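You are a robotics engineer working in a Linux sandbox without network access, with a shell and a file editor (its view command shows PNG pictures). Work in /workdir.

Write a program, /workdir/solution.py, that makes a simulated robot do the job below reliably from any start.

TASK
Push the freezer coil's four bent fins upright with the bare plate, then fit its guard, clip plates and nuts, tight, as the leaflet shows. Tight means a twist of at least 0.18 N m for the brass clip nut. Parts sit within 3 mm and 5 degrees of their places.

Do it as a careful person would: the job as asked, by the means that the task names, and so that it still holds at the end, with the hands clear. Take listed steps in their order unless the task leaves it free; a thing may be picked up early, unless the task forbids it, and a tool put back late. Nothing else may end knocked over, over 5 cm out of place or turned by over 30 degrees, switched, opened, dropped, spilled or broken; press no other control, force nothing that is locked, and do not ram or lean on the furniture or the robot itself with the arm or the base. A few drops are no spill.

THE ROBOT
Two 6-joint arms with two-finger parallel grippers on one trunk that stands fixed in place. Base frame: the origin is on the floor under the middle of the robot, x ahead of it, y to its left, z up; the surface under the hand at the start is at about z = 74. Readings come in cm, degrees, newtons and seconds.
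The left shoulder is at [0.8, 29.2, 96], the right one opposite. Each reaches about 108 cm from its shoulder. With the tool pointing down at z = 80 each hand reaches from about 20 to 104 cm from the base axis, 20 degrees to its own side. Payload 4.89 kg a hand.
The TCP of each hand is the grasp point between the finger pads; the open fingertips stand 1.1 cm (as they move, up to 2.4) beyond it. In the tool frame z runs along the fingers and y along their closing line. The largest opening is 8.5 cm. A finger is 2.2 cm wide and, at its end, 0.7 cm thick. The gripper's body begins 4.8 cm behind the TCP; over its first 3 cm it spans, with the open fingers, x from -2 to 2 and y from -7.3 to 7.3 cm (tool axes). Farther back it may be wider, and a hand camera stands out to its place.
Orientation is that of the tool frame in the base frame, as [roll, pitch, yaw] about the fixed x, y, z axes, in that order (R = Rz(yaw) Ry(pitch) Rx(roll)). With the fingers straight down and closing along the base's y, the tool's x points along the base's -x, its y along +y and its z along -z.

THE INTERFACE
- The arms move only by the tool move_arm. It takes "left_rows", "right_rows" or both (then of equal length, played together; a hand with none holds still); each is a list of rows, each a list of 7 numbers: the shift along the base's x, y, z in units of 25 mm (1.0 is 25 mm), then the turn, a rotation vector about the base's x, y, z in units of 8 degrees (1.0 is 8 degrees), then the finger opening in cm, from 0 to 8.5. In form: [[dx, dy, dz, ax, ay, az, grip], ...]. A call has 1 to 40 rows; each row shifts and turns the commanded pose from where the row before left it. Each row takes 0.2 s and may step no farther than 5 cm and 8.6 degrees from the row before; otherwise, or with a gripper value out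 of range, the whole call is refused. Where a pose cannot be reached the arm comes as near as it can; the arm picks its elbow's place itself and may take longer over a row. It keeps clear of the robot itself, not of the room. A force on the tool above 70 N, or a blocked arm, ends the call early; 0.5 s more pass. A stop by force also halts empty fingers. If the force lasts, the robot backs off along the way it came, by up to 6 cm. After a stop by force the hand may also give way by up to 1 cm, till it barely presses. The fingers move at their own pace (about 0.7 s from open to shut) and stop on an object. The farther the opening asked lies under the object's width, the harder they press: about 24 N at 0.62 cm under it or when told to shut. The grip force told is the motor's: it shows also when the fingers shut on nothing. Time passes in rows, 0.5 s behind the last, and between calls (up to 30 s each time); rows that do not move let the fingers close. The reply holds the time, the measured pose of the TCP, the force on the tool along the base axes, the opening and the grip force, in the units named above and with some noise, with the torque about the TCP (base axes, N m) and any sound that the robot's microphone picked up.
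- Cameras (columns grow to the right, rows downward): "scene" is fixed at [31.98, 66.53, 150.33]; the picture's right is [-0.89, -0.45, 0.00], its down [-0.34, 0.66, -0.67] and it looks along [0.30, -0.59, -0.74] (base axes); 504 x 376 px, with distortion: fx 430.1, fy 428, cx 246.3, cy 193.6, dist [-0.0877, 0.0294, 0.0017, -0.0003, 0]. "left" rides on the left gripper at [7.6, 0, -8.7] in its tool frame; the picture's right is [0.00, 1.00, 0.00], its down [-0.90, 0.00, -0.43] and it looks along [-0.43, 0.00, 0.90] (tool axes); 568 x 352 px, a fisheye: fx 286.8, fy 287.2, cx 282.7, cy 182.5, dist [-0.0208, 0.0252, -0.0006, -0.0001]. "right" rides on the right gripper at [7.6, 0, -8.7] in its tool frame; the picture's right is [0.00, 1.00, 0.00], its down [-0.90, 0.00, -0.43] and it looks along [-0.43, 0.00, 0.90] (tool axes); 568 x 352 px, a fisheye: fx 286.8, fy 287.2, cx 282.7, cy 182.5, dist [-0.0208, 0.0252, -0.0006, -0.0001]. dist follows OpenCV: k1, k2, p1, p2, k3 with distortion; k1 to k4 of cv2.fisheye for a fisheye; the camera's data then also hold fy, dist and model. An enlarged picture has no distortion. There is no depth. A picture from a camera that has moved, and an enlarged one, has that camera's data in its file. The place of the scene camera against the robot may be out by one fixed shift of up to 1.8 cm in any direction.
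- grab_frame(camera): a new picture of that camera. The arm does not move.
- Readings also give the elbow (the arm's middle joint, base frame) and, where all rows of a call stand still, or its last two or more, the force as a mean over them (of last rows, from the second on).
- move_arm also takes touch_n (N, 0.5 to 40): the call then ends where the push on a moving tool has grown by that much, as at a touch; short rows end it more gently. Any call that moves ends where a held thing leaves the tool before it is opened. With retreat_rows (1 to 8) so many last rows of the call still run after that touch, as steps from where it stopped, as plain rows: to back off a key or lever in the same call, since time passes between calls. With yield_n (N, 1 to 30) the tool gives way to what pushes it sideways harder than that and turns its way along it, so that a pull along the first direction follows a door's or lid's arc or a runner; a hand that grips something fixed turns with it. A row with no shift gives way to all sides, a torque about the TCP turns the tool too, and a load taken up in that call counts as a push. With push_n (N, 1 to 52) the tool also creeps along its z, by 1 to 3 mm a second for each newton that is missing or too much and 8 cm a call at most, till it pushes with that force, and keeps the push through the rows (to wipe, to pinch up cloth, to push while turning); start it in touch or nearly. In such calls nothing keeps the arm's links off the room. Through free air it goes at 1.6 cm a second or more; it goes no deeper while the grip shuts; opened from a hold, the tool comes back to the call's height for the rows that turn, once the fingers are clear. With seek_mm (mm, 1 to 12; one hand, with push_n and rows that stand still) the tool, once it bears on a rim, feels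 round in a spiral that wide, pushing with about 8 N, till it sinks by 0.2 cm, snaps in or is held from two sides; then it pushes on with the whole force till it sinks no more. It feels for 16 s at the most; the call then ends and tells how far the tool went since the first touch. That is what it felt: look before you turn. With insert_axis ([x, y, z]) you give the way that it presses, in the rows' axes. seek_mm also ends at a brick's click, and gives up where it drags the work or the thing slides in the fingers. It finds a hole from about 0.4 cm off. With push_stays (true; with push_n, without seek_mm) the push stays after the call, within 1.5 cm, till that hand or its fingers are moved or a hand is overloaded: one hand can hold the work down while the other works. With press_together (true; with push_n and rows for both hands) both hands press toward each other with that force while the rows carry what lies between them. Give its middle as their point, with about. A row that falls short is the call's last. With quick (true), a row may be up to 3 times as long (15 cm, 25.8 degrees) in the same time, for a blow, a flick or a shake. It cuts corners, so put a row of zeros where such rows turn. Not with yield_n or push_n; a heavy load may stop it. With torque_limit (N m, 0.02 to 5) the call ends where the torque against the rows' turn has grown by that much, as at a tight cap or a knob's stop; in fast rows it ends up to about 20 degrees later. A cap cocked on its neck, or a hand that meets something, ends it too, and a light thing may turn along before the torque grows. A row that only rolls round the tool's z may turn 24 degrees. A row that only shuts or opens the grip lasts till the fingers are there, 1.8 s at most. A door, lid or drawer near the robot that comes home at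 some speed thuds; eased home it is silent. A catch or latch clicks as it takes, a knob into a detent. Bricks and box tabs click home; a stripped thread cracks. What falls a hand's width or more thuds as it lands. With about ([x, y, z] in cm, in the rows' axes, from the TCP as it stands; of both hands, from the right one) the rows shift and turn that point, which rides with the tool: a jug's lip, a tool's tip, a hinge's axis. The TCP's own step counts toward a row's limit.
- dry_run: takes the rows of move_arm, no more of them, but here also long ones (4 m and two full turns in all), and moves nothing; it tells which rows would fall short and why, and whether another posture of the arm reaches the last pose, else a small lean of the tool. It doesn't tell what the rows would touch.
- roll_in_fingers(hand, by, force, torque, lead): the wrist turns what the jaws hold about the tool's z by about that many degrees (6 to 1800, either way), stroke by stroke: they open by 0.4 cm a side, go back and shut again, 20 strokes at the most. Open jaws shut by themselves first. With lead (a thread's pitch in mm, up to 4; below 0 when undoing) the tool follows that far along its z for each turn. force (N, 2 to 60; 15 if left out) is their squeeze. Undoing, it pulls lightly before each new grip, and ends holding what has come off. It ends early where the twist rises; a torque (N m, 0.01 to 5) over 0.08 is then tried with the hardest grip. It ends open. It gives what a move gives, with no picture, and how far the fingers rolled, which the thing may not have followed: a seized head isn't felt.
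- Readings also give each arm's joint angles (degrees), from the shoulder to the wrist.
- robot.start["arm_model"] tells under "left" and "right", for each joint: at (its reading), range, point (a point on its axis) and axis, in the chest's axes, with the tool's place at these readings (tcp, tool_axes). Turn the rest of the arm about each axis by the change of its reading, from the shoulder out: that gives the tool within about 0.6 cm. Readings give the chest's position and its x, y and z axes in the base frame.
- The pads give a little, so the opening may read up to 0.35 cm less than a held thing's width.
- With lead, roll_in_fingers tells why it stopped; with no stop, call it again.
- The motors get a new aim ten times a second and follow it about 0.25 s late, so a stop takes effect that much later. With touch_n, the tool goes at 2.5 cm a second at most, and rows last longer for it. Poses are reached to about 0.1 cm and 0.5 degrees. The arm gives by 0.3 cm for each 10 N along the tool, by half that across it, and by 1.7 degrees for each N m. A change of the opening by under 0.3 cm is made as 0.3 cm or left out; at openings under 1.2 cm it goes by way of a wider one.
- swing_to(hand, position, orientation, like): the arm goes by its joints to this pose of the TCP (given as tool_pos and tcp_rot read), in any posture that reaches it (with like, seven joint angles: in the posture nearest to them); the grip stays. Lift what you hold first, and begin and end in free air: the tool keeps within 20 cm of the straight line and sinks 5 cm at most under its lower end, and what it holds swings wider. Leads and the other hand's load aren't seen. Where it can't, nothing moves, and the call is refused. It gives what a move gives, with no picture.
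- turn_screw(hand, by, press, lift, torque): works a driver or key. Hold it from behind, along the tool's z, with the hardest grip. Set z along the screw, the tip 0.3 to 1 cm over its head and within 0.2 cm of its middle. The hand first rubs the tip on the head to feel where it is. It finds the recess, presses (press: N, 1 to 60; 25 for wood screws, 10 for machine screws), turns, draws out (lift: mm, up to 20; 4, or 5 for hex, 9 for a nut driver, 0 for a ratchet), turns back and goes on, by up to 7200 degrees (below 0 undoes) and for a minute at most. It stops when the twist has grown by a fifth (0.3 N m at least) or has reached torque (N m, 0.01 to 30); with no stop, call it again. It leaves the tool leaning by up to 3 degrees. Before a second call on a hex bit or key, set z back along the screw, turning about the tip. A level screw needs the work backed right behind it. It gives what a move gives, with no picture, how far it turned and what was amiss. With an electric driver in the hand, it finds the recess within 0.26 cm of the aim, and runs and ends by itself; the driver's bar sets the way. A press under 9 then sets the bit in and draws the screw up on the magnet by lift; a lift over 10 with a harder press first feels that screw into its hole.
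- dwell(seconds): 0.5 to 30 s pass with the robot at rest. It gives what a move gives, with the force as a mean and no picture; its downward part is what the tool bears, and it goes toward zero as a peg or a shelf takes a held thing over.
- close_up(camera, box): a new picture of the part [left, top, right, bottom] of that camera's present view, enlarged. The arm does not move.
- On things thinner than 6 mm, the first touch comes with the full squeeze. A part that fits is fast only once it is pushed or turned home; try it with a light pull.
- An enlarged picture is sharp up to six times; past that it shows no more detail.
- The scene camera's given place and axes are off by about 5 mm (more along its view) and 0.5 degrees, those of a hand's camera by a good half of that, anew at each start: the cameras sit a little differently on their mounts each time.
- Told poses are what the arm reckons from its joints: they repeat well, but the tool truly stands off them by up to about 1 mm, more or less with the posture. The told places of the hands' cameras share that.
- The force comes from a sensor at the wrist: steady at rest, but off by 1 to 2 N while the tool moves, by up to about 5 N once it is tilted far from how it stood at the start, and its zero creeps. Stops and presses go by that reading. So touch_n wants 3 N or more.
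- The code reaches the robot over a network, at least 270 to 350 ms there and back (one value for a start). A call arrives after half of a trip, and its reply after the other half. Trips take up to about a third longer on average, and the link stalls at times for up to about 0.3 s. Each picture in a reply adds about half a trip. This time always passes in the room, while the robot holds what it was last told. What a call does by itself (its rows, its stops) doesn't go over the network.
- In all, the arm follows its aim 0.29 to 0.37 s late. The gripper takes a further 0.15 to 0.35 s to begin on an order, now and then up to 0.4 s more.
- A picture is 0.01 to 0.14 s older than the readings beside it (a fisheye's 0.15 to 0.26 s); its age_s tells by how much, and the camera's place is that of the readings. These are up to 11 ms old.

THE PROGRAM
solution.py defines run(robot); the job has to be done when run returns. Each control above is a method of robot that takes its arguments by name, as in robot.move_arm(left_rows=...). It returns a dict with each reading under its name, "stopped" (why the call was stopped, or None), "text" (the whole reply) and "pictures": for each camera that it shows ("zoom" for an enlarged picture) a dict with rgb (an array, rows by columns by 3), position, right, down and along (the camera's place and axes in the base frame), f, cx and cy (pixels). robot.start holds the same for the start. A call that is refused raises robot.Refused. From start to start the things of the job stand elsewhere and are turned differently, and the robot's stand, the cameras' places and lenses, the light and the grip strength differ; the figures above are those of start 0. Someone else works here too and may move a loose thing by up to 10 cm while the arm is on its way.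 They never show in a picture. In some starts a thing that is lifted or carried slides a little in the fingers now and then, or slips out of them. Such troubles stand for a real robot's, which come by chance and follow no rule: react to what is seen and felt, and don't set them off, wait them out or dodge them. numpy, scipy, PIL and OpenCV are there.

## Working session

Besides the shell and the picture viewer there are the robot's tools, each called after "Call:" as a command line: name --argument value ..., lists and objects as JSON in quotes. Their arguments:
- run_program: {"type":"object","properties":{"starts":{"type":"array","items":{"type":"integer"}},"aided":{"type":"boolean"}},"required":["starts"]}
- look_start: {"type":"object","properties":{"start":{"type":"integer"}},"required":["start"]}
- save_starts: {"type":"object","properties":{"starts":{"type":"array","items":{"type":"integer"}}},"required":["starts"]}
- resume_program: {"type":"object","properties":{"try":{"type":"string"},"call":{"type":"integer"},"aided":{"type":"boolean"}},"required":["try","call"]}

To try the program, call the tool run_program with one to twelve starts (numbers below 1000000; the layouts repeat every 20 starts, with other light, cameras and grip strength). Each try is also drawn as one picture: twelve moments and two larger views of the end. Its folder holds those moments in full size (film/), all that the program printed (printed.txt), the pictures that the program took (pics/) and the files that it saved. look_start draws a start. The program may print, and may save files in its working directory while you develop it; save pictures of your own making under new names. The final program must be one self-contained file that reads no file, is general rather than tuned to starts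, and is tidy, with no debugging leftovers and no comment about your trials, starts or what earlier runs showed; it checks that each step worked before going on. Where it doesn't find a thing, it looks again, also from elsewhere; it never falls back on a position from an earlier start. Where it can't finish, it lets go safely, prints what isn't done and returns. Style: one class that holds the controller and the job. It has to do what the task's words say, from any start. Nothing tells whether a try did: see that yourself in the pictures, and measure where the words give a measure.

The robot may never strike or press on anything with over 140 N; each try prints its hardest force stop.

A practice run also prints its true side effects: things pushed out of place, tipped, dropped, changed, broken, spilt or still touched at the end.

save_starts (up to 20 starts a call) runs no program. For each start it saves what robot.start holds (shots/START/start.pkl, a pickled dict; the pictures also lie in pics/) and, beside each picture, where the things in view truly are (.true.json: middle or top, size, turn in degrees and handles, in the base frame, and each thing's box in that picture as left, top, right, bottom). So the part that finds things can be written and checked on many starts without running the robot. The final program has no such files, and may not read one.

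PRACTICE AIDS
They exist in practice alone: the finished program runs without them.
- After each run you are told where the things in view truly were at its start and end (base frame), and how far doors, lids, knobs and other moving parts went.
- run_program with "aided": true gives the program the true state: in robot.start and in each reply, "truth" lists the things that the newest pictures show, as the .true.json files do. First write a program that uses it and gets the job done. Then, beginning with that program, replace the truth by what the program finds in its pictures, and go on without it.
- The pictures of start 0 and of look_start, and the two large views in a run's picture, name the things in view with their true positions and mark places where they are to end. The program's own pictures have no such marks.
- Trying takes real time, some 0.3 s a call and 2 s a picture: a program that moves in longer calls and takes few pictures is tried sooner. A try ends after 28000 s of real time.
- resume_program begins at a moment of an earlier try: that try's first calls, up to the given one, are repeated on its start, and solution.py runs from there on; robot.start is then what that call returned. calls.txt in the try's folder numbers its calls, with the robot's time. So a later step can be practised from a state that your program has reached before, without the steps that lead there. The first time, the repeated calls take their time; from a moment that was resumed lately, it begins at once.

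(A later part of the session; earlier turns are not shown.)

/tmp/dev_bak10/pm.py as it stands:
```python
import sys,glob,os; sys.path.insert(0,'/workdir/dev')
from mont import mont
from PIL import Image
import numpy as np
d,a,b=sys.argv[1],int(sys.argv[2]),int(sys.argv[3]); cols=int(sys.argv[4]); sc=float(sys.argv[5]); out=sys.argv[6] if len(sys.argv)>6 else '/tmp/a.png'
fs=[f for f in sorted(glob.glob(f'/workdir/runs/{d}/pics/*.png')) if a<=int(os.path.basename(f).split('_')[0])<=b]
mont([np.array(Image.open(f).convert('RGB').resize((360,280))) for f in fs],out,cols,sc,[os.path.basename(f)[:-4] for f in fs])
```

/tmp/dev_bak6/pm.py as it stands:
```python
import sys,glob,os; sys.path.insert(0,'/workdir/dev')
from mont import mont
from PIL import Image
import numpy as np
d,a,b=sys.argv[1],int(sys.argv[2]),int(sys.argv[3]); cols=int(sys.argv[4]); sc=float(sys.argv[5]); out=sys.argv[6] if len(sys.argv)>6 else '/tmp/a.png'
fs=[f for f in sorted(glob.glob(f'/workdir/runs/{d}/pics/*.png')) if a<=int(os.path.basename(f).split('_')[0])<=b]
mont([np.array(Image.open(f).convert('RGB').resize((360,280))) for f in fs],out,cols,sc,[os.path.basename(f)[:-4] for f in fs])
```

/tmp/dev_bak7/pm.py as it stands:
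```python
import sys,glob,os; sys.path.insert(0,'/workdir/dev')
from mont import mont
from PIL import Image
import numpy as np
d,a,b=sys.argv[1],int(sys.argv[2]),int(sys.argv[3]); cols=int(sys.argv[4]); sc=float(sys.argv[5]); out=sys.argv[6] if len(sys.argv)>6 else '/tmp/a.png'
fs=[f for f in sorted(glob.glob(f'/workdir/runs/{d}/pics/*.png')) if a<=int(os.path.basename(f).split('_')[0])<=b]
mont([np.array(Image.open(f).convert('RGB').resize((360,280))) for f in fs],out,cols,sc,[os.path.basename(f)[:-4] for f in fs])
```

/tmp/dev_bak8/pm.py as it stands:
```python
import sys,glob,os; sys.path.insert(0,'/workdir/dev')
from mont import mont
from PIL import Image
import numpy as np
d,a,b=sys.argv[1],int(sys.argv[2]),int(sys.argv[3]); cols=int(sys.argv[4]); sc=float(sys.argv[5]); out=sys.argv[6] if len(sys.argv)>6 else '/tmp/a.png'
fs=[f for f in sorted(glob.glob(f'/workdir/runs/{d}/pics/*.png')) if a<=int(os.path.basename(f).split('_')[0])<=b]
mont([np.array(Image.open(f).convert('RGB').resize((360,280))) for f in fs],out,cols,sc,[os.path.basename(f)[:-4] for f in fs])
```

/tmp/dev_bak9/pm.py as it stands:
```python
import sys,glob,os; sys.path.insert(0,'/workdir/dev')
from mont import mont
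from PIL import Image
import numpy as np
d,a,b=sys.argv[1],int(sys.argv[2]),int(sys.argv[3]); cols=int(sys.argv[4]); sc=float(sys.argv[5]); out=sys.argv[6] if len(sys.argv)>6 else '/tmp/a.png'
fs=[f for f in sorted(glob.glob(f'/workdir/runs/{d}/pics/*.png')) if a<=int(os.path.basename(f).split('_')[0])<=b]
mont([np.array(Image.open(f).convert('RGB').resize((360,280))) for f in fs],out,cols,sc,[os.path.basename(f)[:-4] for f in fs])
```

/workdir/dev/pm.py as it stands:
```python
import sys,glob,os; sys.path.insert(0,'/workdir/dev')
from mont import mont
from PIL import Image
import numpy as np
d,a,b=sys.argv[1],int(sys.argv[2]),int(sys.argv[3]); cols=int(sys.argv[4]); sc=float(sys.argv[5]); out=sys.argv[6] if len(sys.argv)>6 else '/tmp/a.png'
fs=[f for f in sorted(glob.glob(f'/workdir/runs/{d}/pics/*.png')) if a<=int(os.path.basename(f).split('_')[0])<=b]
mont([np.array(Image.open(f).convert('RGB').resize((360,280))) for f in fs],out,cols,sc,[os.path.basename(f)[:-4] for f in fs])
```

```bash
cd /workdir && python3 - <<'EOF'
import glob,os,json
d='052_start648'
pics=sorted(glob.glob(f'runs/{d}/pics/*_zoom.png'))
calls=[l.split()[:2] for l in open(f'runs/{d}/calls.txt') if 'close_up' in l]
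print(len(pics),len(calls))
print(' '.join(f"{os.path.basename(p)[:3]}:{c[0]}" for p,c in list(zip(pics,calls))[17:80]))
EOF
python3 dev/pm.py 052_start648 80 420 9 0.42
```

```text
117 117
074:57 088:68 097:74 098:75 112:86 113:87 129:100 141:110 142:111 155:122 156:123 168:134 169:135 183:147 194:157 195:158 208:169 209:170 221:181 222:182 234:193 235:194 248:205 249:206 254:211 261:217 262:218 274:229 275:230 281:235 287:241 288:242 300:253 301:254 307:259 311:263 325:276 329:280 340:290 346:296 347:297 359:308 360:309 366:314 372:320 373:321 385:332 386:333 391:338 398:344 399:345 410:356 411:357 417:362 421:366 437:382 442:386 452:396 459:402 460:403 471:414 472:415 477:420
```

View /tmp/a.png

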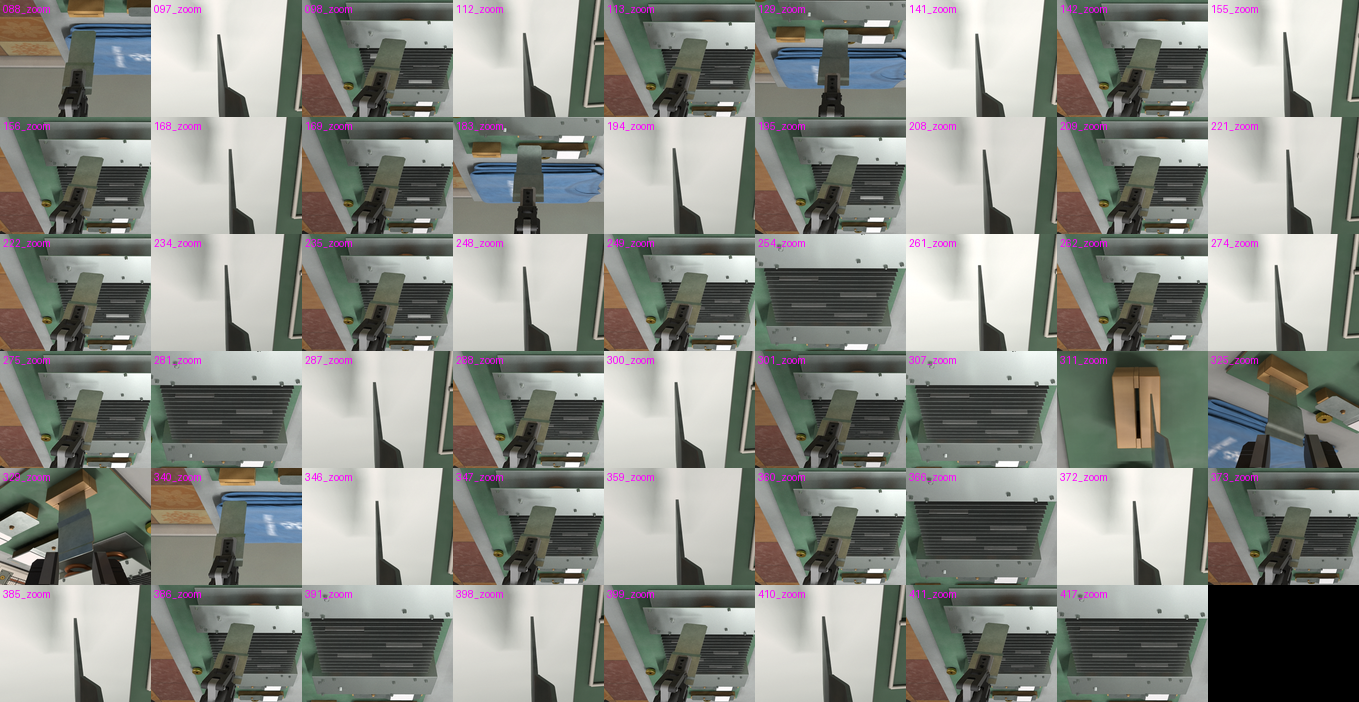

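```bash
cd /workdir; cmp solution.py /tmp/final_052.py && echo same; wc -l solution.py dev/p*.py; cat dev/p5_fins.py
```

```text
same
  1363 solution.py
   261 dev/p1_head.py
   199 dev/p2_motion.py
   306 dev/p3_vision.py
    49 dev/p4_coil.py
   170 dev/p5_fins.py
   114 dev/p6_parts.py
   227 dev/p7_nuts.py
    45 dev/p8_job.py
     5 dev/pc.py
     7 dev/pm.py
  2746 total
    # ---- The bare plate

    def standing_plate(self):
        """The bare plate's pose if it is seen standing in its slot, else None."""
        standing = self.board["right"] @ SLOT @ frame(z=-SLOT_DEPTH, roll=-1)
        showing = PLATE_RIM[PLATE_RIM[:, (2, 5)].min(1) > SLOT_DEPTH]
        views = [self.visit("right", corners(standing, showing, 1.5), 24, yaw, 25, 22, 102) for yaw in (-50, 50)]
        plate, share = self.fit(views, showing, standing, (0.3, 0.2, 0.1, 2, 1, 1), (0.6, 0.3, 0.15))
        return plate if share > 0.38 else None

    def glide(self, *plates, speed=2.5):
        """Takes the bare plate through some poses, stopping if it meets something or slides in the fingers."""
        opening = self.opening("right")
        for plate in plates:
            stopped = self.move("right", plate @ inv(self.held), speed, touch_n=4)
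            if stopped or abs(self.opening("right") - opening) > 0.11:
                raise Unfinished("the bare plate met something or slid in the fingers")

    def insert_bare_plate(self):
        """Feels for the slot with the bare plate's tip, and leaves the plate in it."""
        def tip(across, height):
            return slot @ frame(0, across, height) @ inv(self.held)

        slot = self.board["right"] @ SLOT
        self.travel("right", tip(0.8, 4))
        self.glide(slot @ frame(0, 0.8, 1.5))
        if self.part is FALLEN_PLATE:
            self.sight_held()
        view = self.look("right", corners(slot, HOLDER))
        slot, _ = self.fit([view], HOLDER, slot, (0.2, 0.2, 0.02, 0.01, 0.01, 0.5), (0.4, 0.2, 0.1))
        short = self.lower("right", tip(0.8, 0), 0.6)
        if self.state["stopped"]:
            self.held = self.held @ frame(z=-short)
            self.go("right", tip(0.8, 0.5), 3)
            for across in sorted(np.arange(-0.6, 0.61, 0.04), key=abs):
                self.go("right", tip(across, 0.5), 3)
                entered = self.lower("right", tip(across, -0.7), 0) < 0.15
                if entered and self.lower("right", tip(across, -SLOT_DEPTH)) < 2:
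                    return self.release("right", self.part.opening, 9)
                self.go("right", tip(across, 0.5), 3)
        raise Unfinished("the bare plate did not go back into its slot")

    def stand_bare_plate(self, plate):
        """Takes the fallen bare plate by its edges, and stands it in its slot or lays it where that is easier."""
        place = self.take(FALLEN_PLATE, plate, [SLOT @ frame(z=-SLOT_DEPTH)], PLATE_RESTS)
        if tilt_of(place) < 45:
            self.insert_bare_plate()
        else:
            self.set_down(place, [(0, 3), (0, 2.5)], 5.0)

    def take_bare_plate(self, plate):
        """Takes the bare plate by its upper end and draws it up to above the coil."""
        self.travel("right", plate @ BLADE_HOLD @ frame(z=-7), 102)
        self.pick(BARE_PLATE, plate, plate @ BLADE_HOLD)
        self.shift("right", (0, 0, max(1, FLANGE_HEIGHT + BLADE_CLEARANCE - 2.5 - plate[2, 3])), 3)

    def sight_blade(self):
        """Corrects the blade's place across the fingers, from its dark edge-on shape against a flange."""
        plate = self.tool("right") @ self.held
        view = self.look("right", carry(plate, [(-2, y, z) for y in (-1, 1) for z in (-1, 7.5)]))
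        grey = cv2.GaussianBlur(np.log(view["rgb"] + 25), (0, 0), 1.2)
        slopes = np.gradient(grey, axis=1)
        side = np.sign((inv(plate) @ view["camera"] @ self.mount["right"])[1, 3])
        sides = np.array([np.linspace((-2, -0.05 * side, 0.5), (-2, -0.05 * side, 7), 20),
                          np.linspace((-1.5, 0.05 * side, 0), (1.4, 0.05 * side, 0), 20)])
        tries = [frame(0, y, 11, roll=roll) @ frame(z=-11)
                 for y in np.arange(-0.15, 0.16, 0.03) for roll in np.arange(-3, 3.01, 0.06)]
        pixels, _ = self.project(view, np.array([carry(plate @ step, sides) for step in tries]))
        edges = side * sample(slopes, pixels).mean(axis=(2, 3))
        contrast = edges[:, 1] - edges[:, 0]
        self.held = self.held @ tries[contrast.argmax()]

    def watch_blade(self):
        """Corrects the blade's place along the fingers' faces by the left camera. Returns whether it sits well."""
        tool = self.coil["left"] @ inv(self.coil["right"]) @ self.tool("right")
        plate = tool @ self.held @ frame(z=-1.5)
        view = self.look("left", corners(plate, BARE_PLATE.outline, 3))
        face = BARE_PLATE.outline[:, (0, 2, 1, 3, 5, 4, 6)]
        plate = self.search(view, face, plate @ frame(roll=90), (3.5, 3), range(-18, 19), 0.08)[0][1] @ frame(roll=-90)
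        plate, share = self.fit([view], BARE_PLATE.outline, plate, (0.5, 0.01, 0.5, 0.05, 3, 0.05), (0.4, 0.15))
        if share > 0.4:
            self.held = inv(tool) @ plate
        slip = self.held @ BLADE_HOLD
        return share > 0.4 and norm(slip[:3, 3]) < 0.9 and tilt_of(slip) < 6

    def measure_blade(self):
        """Shows the bare plate to both cameras over the left flange, to learn how it sits in the fingers."""
        coil = self.coil["right"]
        tip = inv(coil) @ self.tool("right") @ self.held
        self.glide(*[coil @ stop for stop in BLADE_ROUTE if stop[1, 3] > tip[1, 3] - 0.5],
                   coil @ BLADE_SPOTS[0] @ frame(z=2.2, pitch=-10, roll=8))
        self.sight_blade()
        if not self.watch_blade():
            raise Unfinished("the bare plate slid in the fingers")

    def regrip_blade(self):
        """Stands the bare plate on a flange within reach, between loose fingers, and grips it anew."""
        above = frame(z=5.5) @ BLADE_HOLD
        spot = min(self.coil["right"] @ BLADE_SPOTS, key=lambda spot: self.overreach("right", spot @ above))
        self.travel("right", spot @ above)
        self.watch_blade()
        self.go("right", spot @ frame(z=2.5) @ inv(self.held), 4)
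        self.lower("right", spot @ inv(self.held), 3)
        self.set_grip("right", 1.4)
        self.go("right", spot @ BLADE_HOLD, 2.5)
        self.set_grip("right", 0.0)
        self.held = inv(BLADE_HOLD)
        self.glide(spot @ frame(z=BLADE_CLEARANCE))

    # ---- The fins

    def bent_flaps(self):
        """The flaps whose tops the left camera does not see in line with their fins."""
        view = self.look("left", corners(self.coil["left"], FINS))
        coil, _ = self.fit([view], FINS, self.coil["left"], [0.1] * 6, (0.2, 0.1))
        bent = []
        for x, y, side in FLAPS:
            flap, share = self.fit([view], FLAP, coil @ frame(x, y), (0.01, 0.3, 0.01, 0.01, 0.01, 0.01), (0.25, 0.1))
            if share < 0.6 or abs((inv(coil) @ flap)[1, 3] - y) > 0.06:
                bent.append((x, y, side))
        return bent

    def push_flap(self, x, y, side, press):
        """Slips the blade in behind a flap, and pushes till it also meets the straight part of the fin."""
        def blade(along, across, z=-1.15):
            return self.coil["right"] @ frame(x - np.sign(x) * along, y + side * across, z)

        self.glide(self.coil["right"] @ BLADE_ROUTE[-1], blade(5.2, 0.5, BLADE_CLEARANCE))
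        self.glide(blade(5.2, 0.5), speed=1.5)
        self.move("right", blade(5.2, 0.92) @ inv(self.held), 1.0)
        self.glide(blade(1.4, 0.92), speed=1.5)
        self.move("right", blade(1.4, 0.085 - press) @ inv(self.held), 0.6)
        self.move("right", blade(1.4, 0.5) @ inv(self.held), 1.5)
        self.glide(blade(1.4, 0.5, BLADE_CLEARANCE))

    def push_flaps(self):
        """Pushes the flaps till they are seen upright, a little farther each round."""
        for press in (0.25, 0.33, 0.41):
            for flap in self.bent:
                self.measure_blade()
                self.push_flap(*flap, press)
            self.measure_blade()
            self.glide(*[self.coil["right"] @ stop for stop in BLADE_ROUTE[::-1]])
            self.bent = self.bent_flaps()
            if not self.bent:
                break

    def straighten_fins(self):
        plate = self.standing_plate()
        if plate is None:
            plate = self.find(BARE_PLATE, STANDS)[0]
            if tilt_of(plate) > 60 or self.awkwardness("right", plate @ BLADE_HOLD, BARE_PLATE.opening) > 3:
                return self.stand_bare_plate(plate)
        self.take_bare_plate(plate)
        watch = self.view_pose(carry(self.coil["left"], (-1, 12.6, 7)), 38, yaw_of(self.coil["left"]) - 90, 33, 10)
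        self.travel("left", self.within_reach("left", watch), 110, 10)
        for retry in range(7):
            if not self.holding():
                raise Unfinished("the bare plate slipped out of the fingers")
            with suppress(Unfinished):
                if retry or not self.watch_blade():
                    self.regrip_blade()
                if retry < 5:
                    self.push_flaps()
                return self.insert_bare_plate()
        raise Unfinished("the bare plate could not be put back")

    def fins_done(self):
        return not self.bent and self.standing_plate() is not None
```

```bash
cd /workdir; cat dev/p1_head.py dev/p8_job.py dev/p4_coil.py
```

```text
"""Straightens a freezer coil's fins, then fits its guard, clip plates and nuts.

Lengths are in cm and angles in degrees. Poses are 4 x 4 matrices. Things are found by
matching their outlines in the pictures of the hand cameras.
"""
from contextlib import suppress
from itertools import product, takewhile
from types import SimpleNamespace

import cv2
import numpy as np
from numpy.linalg import inv, norm
from scipy.ndimage import gaussian_filter1d
from scipy.optimize import least_squares
from scipy.spatial.distance import directed_hausdorff
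from scipy.spatial.transform import Rotation


def frame(x=0.0, y=0.0, z=0.0, yaw=0.0, pitch=0.0, roll=0.0):
    pose = np.eye(4)
    pose[:3, :3] = Rotation.from_euler("xyz", [roll, pitch, yaw], degrees=True).as_matrix()
    pose[:3, 3] = x, y, z
    return pose


def nudge(step):
    """The pose made of a shift and a rotation vector."""
    pose = np.eye(4)
    pose[:3, :3] = cv2.Rodrigues(np.radians(step[3:6]))[0]
    pose[:3, 3] = step[:3]
    return pose


def carry(pose, points):
    return np.asarray(points, float) @ pose[:3, :3].T + pose[:3, 3]


def turn_of(pose):
    return Rotation.from_matrix(pose[:3, :3]).as_rotvec(degrees=True)


def yaw_of(pose):
    return np.degrees(np.arctan2(-pose[0, 1], pose[1, 1]))


def tilt_of(pose):
    return np.degrees(np.arccos(np.clip(pose[2, 2], -1, 1)))


def wrap(angle):
    return (angle + 180) % 360 - 180


def outline(*paths, piece=1.0, wire=0.0):
    """Short pieces along paths, a row each: start, end, and the wire's width (0 for an edge)."""
    rows = []
    for path in paths:
        for start, end in zip(path, path[1:]):
            count = max(1, round(norm(np.subtract(end, start)) / piece))
            stops = np.linspace(start, end, count + 1)
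            rows += [[*a, *b, wire] for a, b in zip(stops, stops[1:])]
    return np.array(rows)


def rectangle(x, y):
    return [(-x, -y, 0), (x, -y, 0), (x, y, 0), (-x, y, 0), (-x, -y, 0)]


def ring(radius, z, sides=24):
    angles = np.linspace(0, 2 * np.pi, sides + 1)
    return [(radius * np.cos(a), radius * np.sin(a), z) for a in angles]


def frame_along(edge):
    """The pose in the middle of an edge whose x runs along it."""
    x, y, z = np.subtract(edge[1], edge[0])
    return frame(*np.mean(edge, 0), np.degrees(np.arctan2(y, x)), np.degrees(np.arctan2(-z, np.hypot(x, y))))


def fingertip_hold(lean, turn):
    """A hold from above that leans about the closing line, the fingers' lowest corners at the origin."""
    return frame(pitch=lean) @ frame(-1.1 * np.sign(lean), 0, 2.22, turn) @ DOWN


def nut_hold(lean):
    """A hold on a nut's head that leans from its axis; from the collar's side the fingertips stop short of its top."""
    hold = frame(z=0.3, pitch=lean) @ frame(z=1.45) @ DOWN
    return frame(z=(0.5 - carry(hold, FINGERTIPS)[:, 2].max()) * (abs(lean) > 100)) @ hold


def release_pose(place, hold):
    """The tool pose for letting a part go at a place, with the fingertips above the guard's wires."""
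    tips = carry(place @ hold, FINGERTIPS)[:, 2].min()
    return frame(z=max(0, place[2, 3] + 0.35 - tips)) @ place @ hold


def corners(pose, model, margin=1.0):
    """Points round an outline, to frame it in a picture."""
    ends = model[:, :6].reshape(-1, 3)
    return carry(pose, list(product(*np.linspace(ends.min(0) - margin, ends.max(0) + margin, 3).T)))


def sample(image, pixels):
    flat = pixels.reshape(-1, pixels.shape[-2], 2).astype(np.float32)
    values = [cv2.remap(image, rows, None, cv2.INTER_LINEAR, borderMode=cv2.BORDER_REPLICATE)
              for rows in np.array_split(flat, 1 + len(flat) // 30000)]
    return np.vstack(values).reshape(*pixels.shape[:-1], -1)


DOWN = np.diag([-1.0, 1.0, -1.0, 1.0])
CAMERA = np.array([7.6, 0.0, -8.7])
FINGERTIPS = [(-1.1, 0, 2.22), (1.1, 0, 2.22)]
SEARCH_DISTANCE = 38.0
SIDES = {"left": 1, "right": -1}
OTHER = {"left": "right", "right": "left"}
ARM_BASES = {"left": np.array([6.0, 42.0, 96.0]), "right": np.array([6.0, -42.0, 96.0])}
ARM_REACH = 81.2

# Balls (x, y, z, radius) round the hand, in the tool frame; a finger's y counts from its pad.
FINGER_BALLS = np.array([(x, 0.35, z, 0.5) for x in (-0.75, 0, 0.75) for z in (2.1, 1.2)]
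                        + [(x, 0.65, z, 0.85) for x in (-0.5, 0.5) for z in (0, -1.2)]
                        + [(x, y, z, 1.1) for x in (-1.1, 1.1)
                           for y, z in ((1.6, -2.2), (2.7, -2.6), (3.2, -4.1), (3.7, -5.7), (4.2, -7.3))])
BODY_BALLS = np.array([(0, y, z, 2.7) for y in (-2.4, 0, 2.4) for z in (-6.6, -9)]
                      + [(0, 0, z, 4.6) for z in (-13, -17, -21)]
                      + [(-4.2, 0, -10, 3), (5, 0, -11, 2.5), (8.1, 0, -9.9, 3)])

# The coil's frame lies in the top of its flanges, x along the fins and away from the robot.
FLANGE_HEIGHT = 81.9
FIN_TOP = -0.35
BOARD_TOP = -7.03
BOARD_EDGES = -17, 12
BENCH_TOP = -7.9
FLANGES = outline(*[[(-10.75, s * 8.13, 0), (10.75, s * 8.13, 0), (10.75, s * 15.15, 0),
                     (-10.75, s * 15.15, 0), (-10.75, s * 8.13, 0)] for s in (1, -1)], piece=1.2)
FINS = outline(*[[(-8, y, FIN_TOP), (8, y, FIN_TOP)] for y in (-7, -6, -4, -3, -1, 0, 2, 3, 4, 6, 7)],
               piece=2.7, wire=0.07)
COIL = np.vstack([FLANGES, FINS])
FLAP = outline([(-2.4, 0, FIN_TOP), (2.4, 0, FIN_TOP)], piece=0.6, wire=0.07)
# Each bent flap: its middle along the fin, the fin's place, and the side that it leans to.
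FLAPS = ((-4.45, 5, -1), (4.25, 1, 1), (-3.25, -2, 1), (3.55, -5, -1))
STUDS = (frame(-6.15, 12.41), frame(-6.15, -12.41))
STANDS = (frame(0, -21.5, -4.1), frame(0, -30.5, -4.1))
SLOT = frame(-11.5, -30.5, -3.45)
SLOT_DEPTH = 3.55
HOLDER = outline(rectangle(3.0, 1.4), rectangle(2.11, 0.14), piece=0.5)

# Boxes round what stands on the bench, in the coil's frame: lowest corner, highest corner, weight.
FIXED_BOXES = [(-23, -90, -20, 70, 90, BENCH_TOP, 1),
               (BOARD_EDGES[0], -36, -8, BOARD_EDGES[1], 36, BOARD_TOP, 1),
               (-10.75, -15.15, -8, 10.75, 15.15, 0.4, 1),                              # the coil
               *[(-6.5, y - 0.3, 0, -5.8, y + 0.3, 1.8, 1) for y in (12.4, -12.4)],     # its studs
               *[(-4.45, y - 1, -8, 10.5, y + 1, -3.8, 1) for y in (-21.5, -30.5)],     # the clip plates' stands
               (-14.5, -31.9, -8, -8.5, -29.1, -3.45, 1),                               # the bare plate's holder
               (-22, -75, -8, 24, -42.3, -4, 0.6),                                      # the shirts
               *[(14 + 0.36 * h, y, -8, 40, 29, h - 3.5, weight)                        # the leaflet and its margin
                 for y, weight in ((-19, 1), (-27, 0.1)) for h in range(0, 23, 2)]]
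STANDING_PLATE_BOX = (-13.8, -30.8, -8, -9.2, -29.8, 7.4, 1)
GUARD_TAB_BOX = (-2.3, -0.3, 0, 2.3, 0.3, 2.7, 1)

# A loose part has an outline, some long edges to seek it by, plain points on its faces, holds with a
# cost each, a depth by which the fingers go beyond a hold where they are free to, its doubt in the
# fingers (as in CoilFitter.fit), and lookouts in the coil's frame.

# The guard's frame lies in the middle of its wires, z towards its tab.
GUARD = SimpleNamespace(
    name="guard", hand="left", width=0.4, opening=2.4, depth=0, steepest=50, doubt=(0.2, 0.5, 0.5, 3, 1, 1),
    outline=outline(*[[(x, -9.25, 0), (x, 9.25, 0)] for x in np.linspace(-8.55, 8.55, 7)],
                    *[[(-8.55, y, 0), (8.55, y, 0)] for y in (-9.25, -3.55, 3.55, 9.25)],
                    *[[(-1.2, s * 9.25, 0), (-1.2, s * 13.57, 0), (1.2, s * 13.57, 0), (1.2, s * 9.25, 0)]
                      for s in (1, -1)], piece=1.4, wire=0.28),
    edges=[[(8.55, -9.25, 0), (8.55, 9.25, 0)], [(-8.55, 9.25, 0), (8.55, 9.25, 0)]],
    plain=[],
    holds=[(frame(z=2.9, yaw=turn) @ DOWN, 0) for turn in (90, -90)],
    lookouts=[(0, 31), (0, 12), (0, 46), (-12, 31), (14, 36), (0, -8)])
GUARD_SEAT = frame(z=0.14)

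# A clip plate's frame lies under its hole, x towards its bridge.
CLIP = SimpleNamespace(
    name="clip plate", hand="right", width=4.4, opening=5.6, depth=0.6, steepest=70, doubt=(0.3, 0.1, 0.3, 1, 4, 1),
    outline=outline(*[[(x, s * y, 0.1) for x, y in ((-4.17, 0), (-4.17, 1.61), (-3.78, 2), (2.7, 2))] for s in (1, -1)],
                    *[[(2.75, s * 2.21, 0.1), (3.5, s * 2.18, 0.48), (8.65, s * 2.18, 0.48)] for s in (1, -1)],
                    [(9.3, -2.21, 0.1), (10.2, -2.21, 0.1), (10.2, 2.21, 0.1), (9.3, 2.21, 0.1)],
                    *[[(x, -2, z), (x, 2, z)] for x, z in ((2.78, 0.1), (8.65, 0.48), (9.2, 0.1))],
                    ring(0.4, 0.1, 6), piece=0.7),
    edges=[[(start, s * y, z), (end, s * y, z)]
           for start, end, y, z in ((-3.8, 2.7, 2, 0.1), (3.5, 8.7, 2.2, 0.5)) for s in (1, -1)],
    plain=[(x, y, 0.1 + 0.5 * (x > 3)) for x in (-3.2, -2.2, -1.2, 1.2, 2, 5, 6.2, 7.6) for y in (-1.3, 0, 1.3)],
    holds=[(frame(x + 0.95 * (lean != 0), 0, 0.03) @ fingertip_hold(lean, turn), abs(lean) / 12 + x / 4)
           for x in (3.35, 5.2, 7.0) for lean in (0, -15, 15, -30, 30) for turn in (0, 180)],
    lookouts=[(3, -26), (0, -8), (0, 10), (-12, -22), (5, -40), (-14, 0), (0, 26), (16, -26)])
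CLIP_RESTS = [frame(6, -26, -4.1, turn) @ frame(-3) for turn in (90, -90)]

# The bare plate's frame lies in its tip, z along it; its bridge stands out towards y.
BRIDGE_RISE = 0.38
BLADE_HOLD = frame(0, BRIDGE_RISE, 11.1) @ DOWN
# Its tip is carried so low that it cannot slide all the way out of the fingers.
BLADE_CLEARANCE = 0.9
BLADE_ROUTE = [frame(x, y, BLADE_CLEARANCE) for x, y in ((-11.5, -21), (-2, -15.8), (-2, 6.5))]
BLADE_SPOTS = frame(-2, 12.6), frame(-2, -12.6)
PLATE_RIM = outline([(-2, 0, 7.3), (-2, 0, 0.38), (-1.62, 0, 0), (1.62, 0, 0), (2, 0, 0.38), (2, 0, 7.3)],
                    *[[(s * 2.22, BRIDGE_RISE, 8.5), (s * 2.22, BRIDGE_RISE, 12.7)] for s in (1, -1)],
                    [(-2.22, 0, 13.4), (-2.22, 0, 14.35), (2.22, 0, 14.35), (2.22, 0, 13.4)], piece=0.6)
PLATE_CREASES = outline(*[[(-1.5, y, z), (1.5, y, z)] for y, z in ((0, 7.6), (BRIDGE_RISE, 8.35))], piece=0.6)
BARE_PLATE = SimpleNamespace(
    name="bare plate", hand="right", width=0.2, opening=2.0, depth=0, steepest=180, doubt=(0.1, 0.6, 0.3, 4, 1, 1),
    outline=np.vstack([PLATE_RIM, PLATE_CREASES]),
    edges=[[(s * x, y, start), (s * x, y, end)]
           for start, end, x, y in ((0.4, 7.6, 2, 0), (8.3, 12.8, 2.2, BRIDGE_RISE)) for s in (1, -1)],
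    plain=[(x, BRIDGE_RISE * (z > 8), z) for z in (2.5, 3.5, 4.5, 5.5, 6.5, 9.4, 10.6, 11.8) for x in (-1.2, 0, 1.2)],
    lookouts=[(-8, -26), (-3, -8), (-3, 10), (8, 0), (-3, 26), (-8, -42), (8, -26), (-12, 0)])
# The same plate where it has fallen over, to be taken by its edges from either face.
FALLEN_PLATE = SimpleNamespace(**{**vars(BARE_PLATE), "width": 4.15, "opening": 5.6, "depth": 1.4}, holds=[
    (frame(0, y, z, face, -90) @ fingertip_hold(lean, turn), turn / 180 + z / 10)
    for face, y, places in ((-90, 0, (8.6, 11.8)), (90, 0.3, (6.6, 9.5, 13.4))) for z in places
    for lean in (-30, -15, 0, 15, 30, 45, 60) for turn in (0, 180)])
# Its tip serves only where that stands free.
FALLEN_PLATE.holds += [(frame(0, face / 90, 3, face, -90) @ fingertip_hold(lean, turn), 3)
                       for face in (-90, 90) for lean in (-30, -45, -60) for turn in (0, 180)]
PLATE_RESTS = [frame(-1.5, -4, 0.05, 0, 0, 90), frame(-1.5, -4, 0.45, 180, 0, -90)]

# A nut's frame lies in the middle of its head, z away from its collar.
NUT_FOOT = 1.1
NUT = SimpleNamespace(
    name="nut", hand="right", width=2.7, opening=4.0, depth=0, doubt=(0.3, 0.1, 0.3, 1, 5, 0.01),
    outline=outline(ring(1.25, 0.6), ring(0.335, 0.6, 12), piece=0.3),
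    lookouts=[(-15, -4), (-13, -24), (5, -29), (17, -26), (-15, 14), (-2, -8), (-2, 10), (-8, -42), (10, -42), (0, 27)])
NUT_BACK = outline(ring(1.25, -0.6), ring(0.42, -NUT_FOOT, 12), piece=0.3)
NUT_HULL = np.vstack([ring(1.25, 0.6), ring(1.35, 0.5), ring(1.35, -0.5), ring(1.25, -0.6), ring(0.775, -NUT_FOOT)])
NUT_SEAT = frame(z=0.1 + NUT_FOOT)
NUT_GAP = 0.33  # a nut that is seen higher above its seat than this is not home
# A nut is turned over on the right clip plate's pad; from each of these rests it goes to an earlier one.
NUT_RESTS = [frame(0, -12.41, 0.62 + height, yaw, pitch)
             for height, yaw, pitch in ((NUT_FOOT, 0, 0), (1.35, -90, 90), (1.35, 180, 90), (0.6, 0, 180))]
NUT_TORQUES = (0.3,) * 5 + (0.23,) * 3  # N m; the lower one is for fingers too weak for the higher


class Unfinished(Exception):
    """A step that could not be done."""


class CoilFitter:
    def __init__(self, robot):
        self.robot = robot
        self.state = dict(robot.start)
        self.lens = {hand: robot.start["pictures"][hand] for hand in SIDES}
        self.aim = {hand: self.tool(hand) for hand in SIDES}
        self.grip = {hand: 8.5 for hand in SIDES}
        self.mount = {hand: np.eye(4) for hand in SIDES}
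        self.coil = {}           # the coil's pose, as each arm reckons it
        self.bias = {}           # how a single view from above differs from that
        self.board = {}          # the coil's first pose, which the kit board keeps if the coil shifts
        self.cast = np.zeros(3)  # the right camera's colour cast
        self.boxes = set(FIXED_BOXES)
        self.part = None         # the part in the fingers,
        self.held = None         # its pose in the tool frame,
        self.origin = None       # and where it was taken from
        self.lost = []           # where a part last left the fingers, in the coil's frame
        self.missed = []         # grasps that did not work
        self.bent = list(FLAPS)
        self.tight = set()
    # ---- The job

    def attempt(self, hand, action, *arguments):
        """Does something with one hand, the other out of its way. After a mishap the hand lets go."""
        mishaps = Unfinished, self.robot.Refused, ValueError, cv2.error
        try:
            self.park(OTHER[hand])
            return action(*arguments)
        except mishaps as mishap:
            print(f"Mishap: {mishap}.")
            self.log("MISHAP", mishap)
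            with suppress(*mishaps):
                self.let_go(hand)

    def persist(self, hand, step, check, *arguments):
        """Does a step, and again from a fresh look while its check fails. Returns whether it worked."""
        self.lost, self.missed = [], []
        for _ in range(9):
            self.attempt(hand, step, *arguments)
            if self.attempt(hand, check, *arguments):
                return True
        return False

    def work(self):
        steps = {
            "finding the coil with the left camera": ("left", self.survey, self.knows_coil, "left"),
            "finding the coil with the right camera": ("right", self.survey, self.knows_coil, "right"),
            "straightening the fins and putting the bare plate back": ("right", self.straighten_fins, self.fins_done),
            "fitting the guard": ("left", self.fit_guard, self.guard_seated),
            "fitting the left clip plate": ("right", self.fit_clip, self.clip_seated, 0),
            "fitting the right clip plate": ("right", self.fit_clip, self.clip_seated, 1),
            "tightening the left nut": ("right", self.fit_nut, self.nut_tight, 0),
            "tightening the right nut": ("right", self.fit_nut, self.nut_tight, 1)}
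        done = list(takewhile(lambda name: self.persist(*steps[name]), steps))
        for hand in reversed(self.coil):
            self.attempt(hand, self.check_coil, hand)
        undone = [name for name, (hand, _, check, *arguments) in steps.items()
                  if name not in done or not self.attempt(hand, check, *arguments)]
        for hand in SIDES:
            self.attempt(hand, self.park, hand)
        print(f"Not done: {'; '.join(undone)}." if undone else "The job is done.")


def run(robot):
    CoilFitter(robot).work()
    # ---- The coil

    def spot_coil(self, hand):
        """The coil's rough pose, from high above the bench."""
        for x, y in ((44, 0), (58, 0), (44, 25), (44, -25), (58, 25), (58, -25), (34, 0)):
            self.travel(hand, self.within_reach(hand, frame(x, y, 114) @ DOWN), 105, 10)
            view = self.look(hand)
            plane = frame(x + 14, y, FLANGE_HEIGHT)
            for _, pose in self.search(view, FLANGES, plane, (26, 26), np.arange(-44, 45, 2.0), 0.25, 2):
                near = self.look(hand, corners(pose, FLANGES, 2))
                pose, share = self.fit([near], FLANGES, pose, (1, 1, 1, 0.5, 0.5, 2), (0.8, 0.4, 0.2))
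                if share > 0.6 and self.fit([near], FINS, pose, [0.05] * 6, (0.15,))[1] > 0.3:
                    return pose
        raise Unfinished("the coil was not found")

    def survey(self, hand):
        """Measures the coil's pose and the camera's seat from views all round."""
        coil = next(iter(self.coil.values())) if self.coil else self.spot_coil(hand)
        views = []
        for side, yaw, pitch, distance in ((0, 0, 0, 33), (-10, 0, 0, 23), (10, 0, 0, 23), (0, 30, 15, 28),
                                           (0, 85, 0, 30), (0, 0, -18, 30), (0, -85, 0, 30)):
            goal = self.view_pose(carry(coil, (0, side, 0)), distance, yaw_of(coil) + yaw, pitch)
            self.travel(hand, self.within_reach(hand, goal), 94, 10)
            views.append(self.look(hand, corners(coil, FLANGES, 1.5)))
            level = frame(*coil[:2, 3], FLANGE_HEIGHT, yaw_of(coil))
            if len(views) == 1:
                level = self.search(views[0], FLANGES, level, (2.5, 2.5), np.arange(-3, 3.1), 0.15)[0][1]
            coil, _ = self.fit(views, FLANGES, level, (1, 1, 0.2, 0.1, 0.1, 1), (0.6, 0.3), True)
        coil, share = self.fit(views, COIL, coil, (1, 1, 0.2, 0.1, 0.1, 1), (0.15, 0.1), True)
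        if share < 0.6:
            raise Unfinished(f"the coil could not be measured with the {hand} camera")
        self.coil[hand] = coil
        self.board.setdefault(hand, coil)
        self.bias[hand] = inv(self.slide_coil(views[0])[0]) @ coil

    def knows_coil(self, hand):
        return hand in self.coil

    def slide_coil(self, view):
        return self.fit([view], FLANGES, self.coil[view["hand"]], (0.5, 0.5, 0.001, 0.001, 0.001, 1), (0.3, 0.15, 0.1))

    def check_coil(self, hand):
        """Follows the coil if it has shifted since it was measured."""
        coil, share = self.slide_coil(self.visit(hand, corners(self.coil[hand], FLANGES, 1.5), 33, height=94))
        if share > 0.5:
            self.coil[hand] = coil @ self.bias[hand]
        else:
            self.survey(hand)
```

```bash
cd /workdir; cat dev/p2_motion.py; cat dev/build.sh; cat /tmp/l3.py; cat /tmp/f615.py; ls dev; ls -d runs/052*
```

```text
    # ---- Moving

    def tool(self, hand):
        roll, pitch, yaw = self.state[hand + "_tcp_rot"]
        return frame(*self.state[hand + "_tool_pos"], yaw, pitch, roll)

    def opening(self, hand):
        return self.state[hand + "_opening"]

    def play(self, hand, rows, **options):
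        """Plays rows and keeps track of the commanded pose. Returns why they stopped, if they did."""
        aim = self.aim[hand]
        for first in range(0, len(rows), 40):
            batch = [[float(value) for value in row] for row in rows[first:first + 40]]
            self.state = self.robot.move_arm(**{hand + "_rows": batch}, **options)
            for row in np.array(batch):
                aim[:3, 3] += 2.5 * row[:3]
                aim[:3, :3] = nudge(8 * row)[:3, :3] @ aim[:3, :3]
            if self.state["stopped"]:
                break
        tool = self.tool(hand)
        if self.state["stopped"] or norm(tool[:3, 3] - aim[:3, 3]) > 0.12:
            aim[:3, 3] = tool[:3, 3]
        else:
            aim[:3, 3] += 0.2 * (tool[:3, 3] - aim[:3, 3])
        if norm(turn_of(inv(aim) @ tool)) > 0.7:
            aim[:3, :3] = tool[:3, :3]
        if "left the tool" in (self.state["stopped"] or ""):
            raise Unfinished("a part slipped out of the fingers")
        return self.state["stopped"]

    def wrist(self, hand, pose):
        """The arm's heading at a tool pose, and points along its wrist from the hand to the forearm."""
        centre = carry(pose, (0, 0, -24.2))
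        x, y, _ = centre - ARM_BASES[hand]
        heading = np.arctan2(y, x) + SIDES[hand] * np.arcsin(min(1, 13.4 / np.hypot(x, y)))
        across = np.array([-np.sin(heading), np.cos(heading), 0])
        ahead = np.cross(pose[:3, 2], across)
        corner = centre - 10 * ahead / norm(ahead)
        return np.degrees(heading), np.array([centre, *[corner + SIDES[hand] * k * across for k in (0, 6.7, 13.4)]])

    def wrist_yaw(self, hand, pose):
        """The arm's heading at a tool pose, and how far the hand is turned from it."""
        heading = self.wrist(hand, pose)[0]
        return heading, wrap(yaw_of(pose) - heading)

    def overreach(self, hand, pose):
        return max(0, norm(self.wrist(hand, pose)[1][-1] - ARM_BASES[hand]) - ARM_REACH)

    def cramp(self, hand, pose):
        """How much farther ahead a pose has to lie for the arm to clear the trunk and the other arm."""
        x, y, z = self.wrist(hand, pose)[1][0]
        circles = ((ARM_BASES[hand], np.interp(z, (102, 124), (28, 21))), (ARM_BASES[OTHER[hand]], 33))
        limits = [base[0] + np.sqrt(max(0, radius ** 2 - (y - base[1]) ** 2)) for base, radius in circles]
        return max(x, 25, *limits) - x

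    def within_reach(self, hand, pose):
        """A pose, shifted as far as it is out of reach or too near the robot."""
        inward = (ARM_BASES[hand] - pose[:3, 3]) * [1, 1, 0]
        for _ in range(60):
            if self.overreach(hand, pose):
                pose = frame(*0.5 * inward / norm(inward)) @ pose
        return frame(self.cramp(hand, pose)) @ pose

    def overlap(self, hand, centres, radii):
        """How deep the deepest of some balls lies in what stands on the bench."""
        boxes = np.array(list(self.boxes))
        points = carry(inv(self.coil[hand]), centres)[:, None]
        outside = np.maximum(boxes[:, :3] - points, points - boxes[:, 3:6])
        gaps = norm(np.maximum(outside, 0), axis=2) + np.minimum(outside.max(2), 0)
        return max(0, ((np.reshape(radii, (-1, 1)) - gaps) * boxes[:, 6]).max())

    def crowding(self, hand, pose, opening):
        """How deep the hand, the wrist and a held part would lie in what stands on the bench."""
        finger = FINGER_BALLS + [0, opening / 2, 0, 0]
        balls = np.vstack([finger, finger * [1, -1, 1, 1], BODY_BALLS])
        if self.part and self.part.hand == hand:
            balls = np.vstack([balls, np.insert(carry(self.held, self.part.outline[:, :3]), 3, 0.35, axis=1)])
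        return self.overlap(hand, np.vstack([carry(pose, balls[:, :3]), self.wrist(hand, pose)[1]]),
                            np.r_[balls[:, 3], [7.0] * 4])

    def awkwardness(self, hand, pose, opening):
        """A cost for coming to a pose along the fingers: crowding, reach, lean, twist and earlier misses."""
        way = [pose @ frame(z=-back) for back in (0, 2, 4)]
        blocked = max(self.crowding(hand, step, opening) + self.overreach(hand, step) + self.cramp(hand, step) / 4
                      for step in way)
        lean = 180 - tilt_of(pose)
        twist = abs(self.wrist_yaw(hand, pose)[1])
        misses = sum(1 + (abs(np.diag(inv(pose) @ grasp)).min() > 0.97)
                     for grasp in self.missed if norm((pose - grasp)[:3, 3]) < 1.5)
        return 10 * blocked + (lean / 45) ** 4 + lean / 90 + twist / 900 + max(0, twist - 160) + misses

    def way(self, hand, start, goal, stride):
        """Poses along the straight way between two; it turns by the side that unwinds the wrist."""
        shift = goal[:3, 3] - start[:3, 3]
        swing = sum(self.wrist_yaw(hand, goal)) - sum(self.wrist_yaw(hand, start))
        tilt = turn_of(inv(frame(yaw=swing) @ start) @ goal)
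        count = int(np.ceil(max(norm(shift) / stride, (abs(swing) + norm(tilt)) / 7.5, 1e-3)))
        poses = []
        for share in np.linspace(0, 1, count + 1):
            poses.append(frame(yaw=swing * share) @ start @ nudge(np.r_[0, 0, 0, tilt * share]))
            poses[-1][:3, 3] = start[:3, 3] + share * shift
        return poses

    def rows_to(self, hand, goal, speed):
        way = self.way(hand, self.aim[hand], goal, 0.2 * speed)
        return [[*(b - a)[:3, 3] / 2.5, *turn_of(b @ inv(a)) / 8, self.grip[hand]] for a, b in zip(way, way[1:])]

    def rest(self, hand, count=2):
        return [[0, 0, 0, 0, 0, 0, self.grip[hand]]] * count

    def move(self, hand, goal, speed=15.0, **options):
        return self.play(hand, self.rows_to(hand, goal, speed) + self.rest(hand), **options)

    def shift(self, hand, step, speed=8.0, **options):
        return self.move(hand, frame(*step) @ self.aim[hand], speed, **options)

    def go(self, hand, goal, speed=15.0, slack=1.0):
        """A move through free air that has to arrive."""
        stopped = self.move(hand, goal, speed)
        if stopped or norm(self.tool(hand)[:3, 3] - goal[:3, 3]) > slack:
            raise Unfinished(f"the {hand} hand did not arrive ({stopped or 'out of reach'})")

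    def travel(self, hand, goal, height=0.0, slack=1.0):
        """Goes up to a height that clears what stands on the bench, across, and down."""
        start = self.aim[hand].copy()
        if norm(goal - start) < 0.1:
            return
        height = max(height, goal[2, 3], start[2, 3])
        for height in np.arange(height, height + 17, 2):
            up, over = (self.within_reach(hand, frame(z=height - pose[2, 3]) @ pose) for pose in (start, goal))
            if hand not in self.coil or not any(self.crowding(hand, pose, self.grip[hand])
                                                for pose in self.way(hand, up, over, 2.0)):
                break
        for pose in (up, over, goal):
            if norm(pose - self.aim[hand]) > 0.05:
                self.go(hand, pose, slack=slack)

    def lower(self, hand, goal, beyond=0.3, speed=1.0):
        """Goes to a pose and a little beyond it, till it touches. Returns how far short it stopped."""
        heading = (goal - self.aim[hand])[:3, 3]
        heading /= norm(heading)
        self.move(hand, frame(*beyond * heading) @ goal, speed, touch_n=3.5)
        return heading @ (goal - self.tool(hand))[:3, 3]

    def park(self, hand):
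        middle = next(iter(self.coil.values()))[1, 3] if self.coil else 0.0
        self.travel(hand, frame(40, middle + SIDES[hand] * 48, 110) @ DOWN, 105, 10)

    # ---- Gripping

    def set_grip(self, hand, opening):
        if self.grip[hand] != opening:
            self.grip[hand] = opening
            self.play(hand, self.rest(hand, 5))

    def holding(self):
        return self.part is not None and self.opening(self.part.hand) > self.grip[self.part.hand] + 0.08

    def approach(self, hand, grasp, back, opening, height=95.0):
        """Goes to some way short of a grasp, unless the hand has no room there."""
        if self.crowding(hand, grasp @ frame(z=-1), opening) > 1.2:
            raise Unfinished("a part lies where the fingers cannot get at it")
        self.travel(hand, grasp @ frame(z=-back), height)

    def pick(self, part, pose, grasp):
        """Goes on along the fingers to a grasp, grips a part, and lifts it a little."""
        hand = part.hand
        self.missed.append(grasp)
        self.set_grip(hand, part.opening)
        if self.lower(hand, grasp, part.depth, 1.5) > 0.4:
            raise Unfinished(f"the fingers met something on their way to the {part.name}")
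        if self.state["stopped"]:
            self.move(hand, self.aim[hand] @ frame(z=-0.1), 1.0)
        self.set_grip(hand, max(0.0, part.width - 0.7))
        self.part, self.held, self.origin = part, inv(self.tool(hand)) @ pose, pose
        if not self.holding() or abs(self.opening(hand) - part.width) > 0.4:
            raise Unfinished(f"the fingers missed the {part.name}")
        self.missed.pop()
        self.shift(hand, (0, 0, 2.5), 3)

    def release(self, hand, opening, back=4.0):
        """Opens the fingers and draws them back."""
        self.set_grip(hand, opening)
        self.part, self.lost = None, [(inv(self.coil[hand]) @ self.tool(hand))[:2, 3]]
        self.move(hand, self.aim[hand] @ frame(z=-back), 5)

    def let_go(self, hand):
        """Sets down what the hand may hold where it was taken from, opens, and goes up."""
        with suppress(Unfinished):
            if self.holding() and norm((self.tool(hand) @ self.held - self.origin)[:3, 3]) > 0.3:
                self.travel(hand, frame(z=4) @ self.origin @ inv(self.held))
        with suppress(Unfinished):
            if self.holding():
                self.shift(hand, (0, 0, -18), 2.5, touch_n=3.5)
        if self.part:
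            self.release(hand, min(8.5, self.opening(hand) + 1.4))
        self.move(hand, self.within_reach(hand, frame(z=4) @ self.aim[hand] @ frame(z=-3)), 5)

#!/bin/bash
# usage: build.sh experiment.py [checkpoint file]
cd /workdir
{ cat dev/p[0-9]_*.py dev/hook.py; if [ -n "$2" ]; then echo "SAVED='$(cat $2)'"; else echo "SAVED=None"; fi; cat $1; } > solution.py
python3 -m py_compile solution.py

def run(robot): dev_run(robot,last=3)

def run(robot):
    class R:
        start={**robot.dwell(seconds=0.5),'pictures':{h:robot.grab_frame(camera=h)['pictures'][h] for h in SIDES}}
        def __getattr__(r,n): return getattr(robot,n)
    s=Dev(R()); s.last=3; s.calls+=3; s.bent=list(FLAPS[2:]); s.grip['right']=s.opening('right')
    s.move('right',frame(z=max(0,100-s.tool('right')[2,3]))@s.tool('right'))
    try: s.work()
    except Stop: s.park('left'); s.park('right'); print('STOP')
ba.py
base.py
build.sh
final.py
hook.py
lg.sh
mont.py
off.py
p1_head.py
p2_motion.py
p3_vision.py
p4_coil.py
p5_fins.py
p6_parts.py
p7_nuts.py
p8_job.py
pc.py
pm.py
truth.py
vis.py
runs/052_start634
runs/052_start636
runs/052_start637
runs/052_start638
runs/052_start639
runs/052_start640
runs/052_start641
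runs/052_start642
runs/052_start647
runs/052_start648
```

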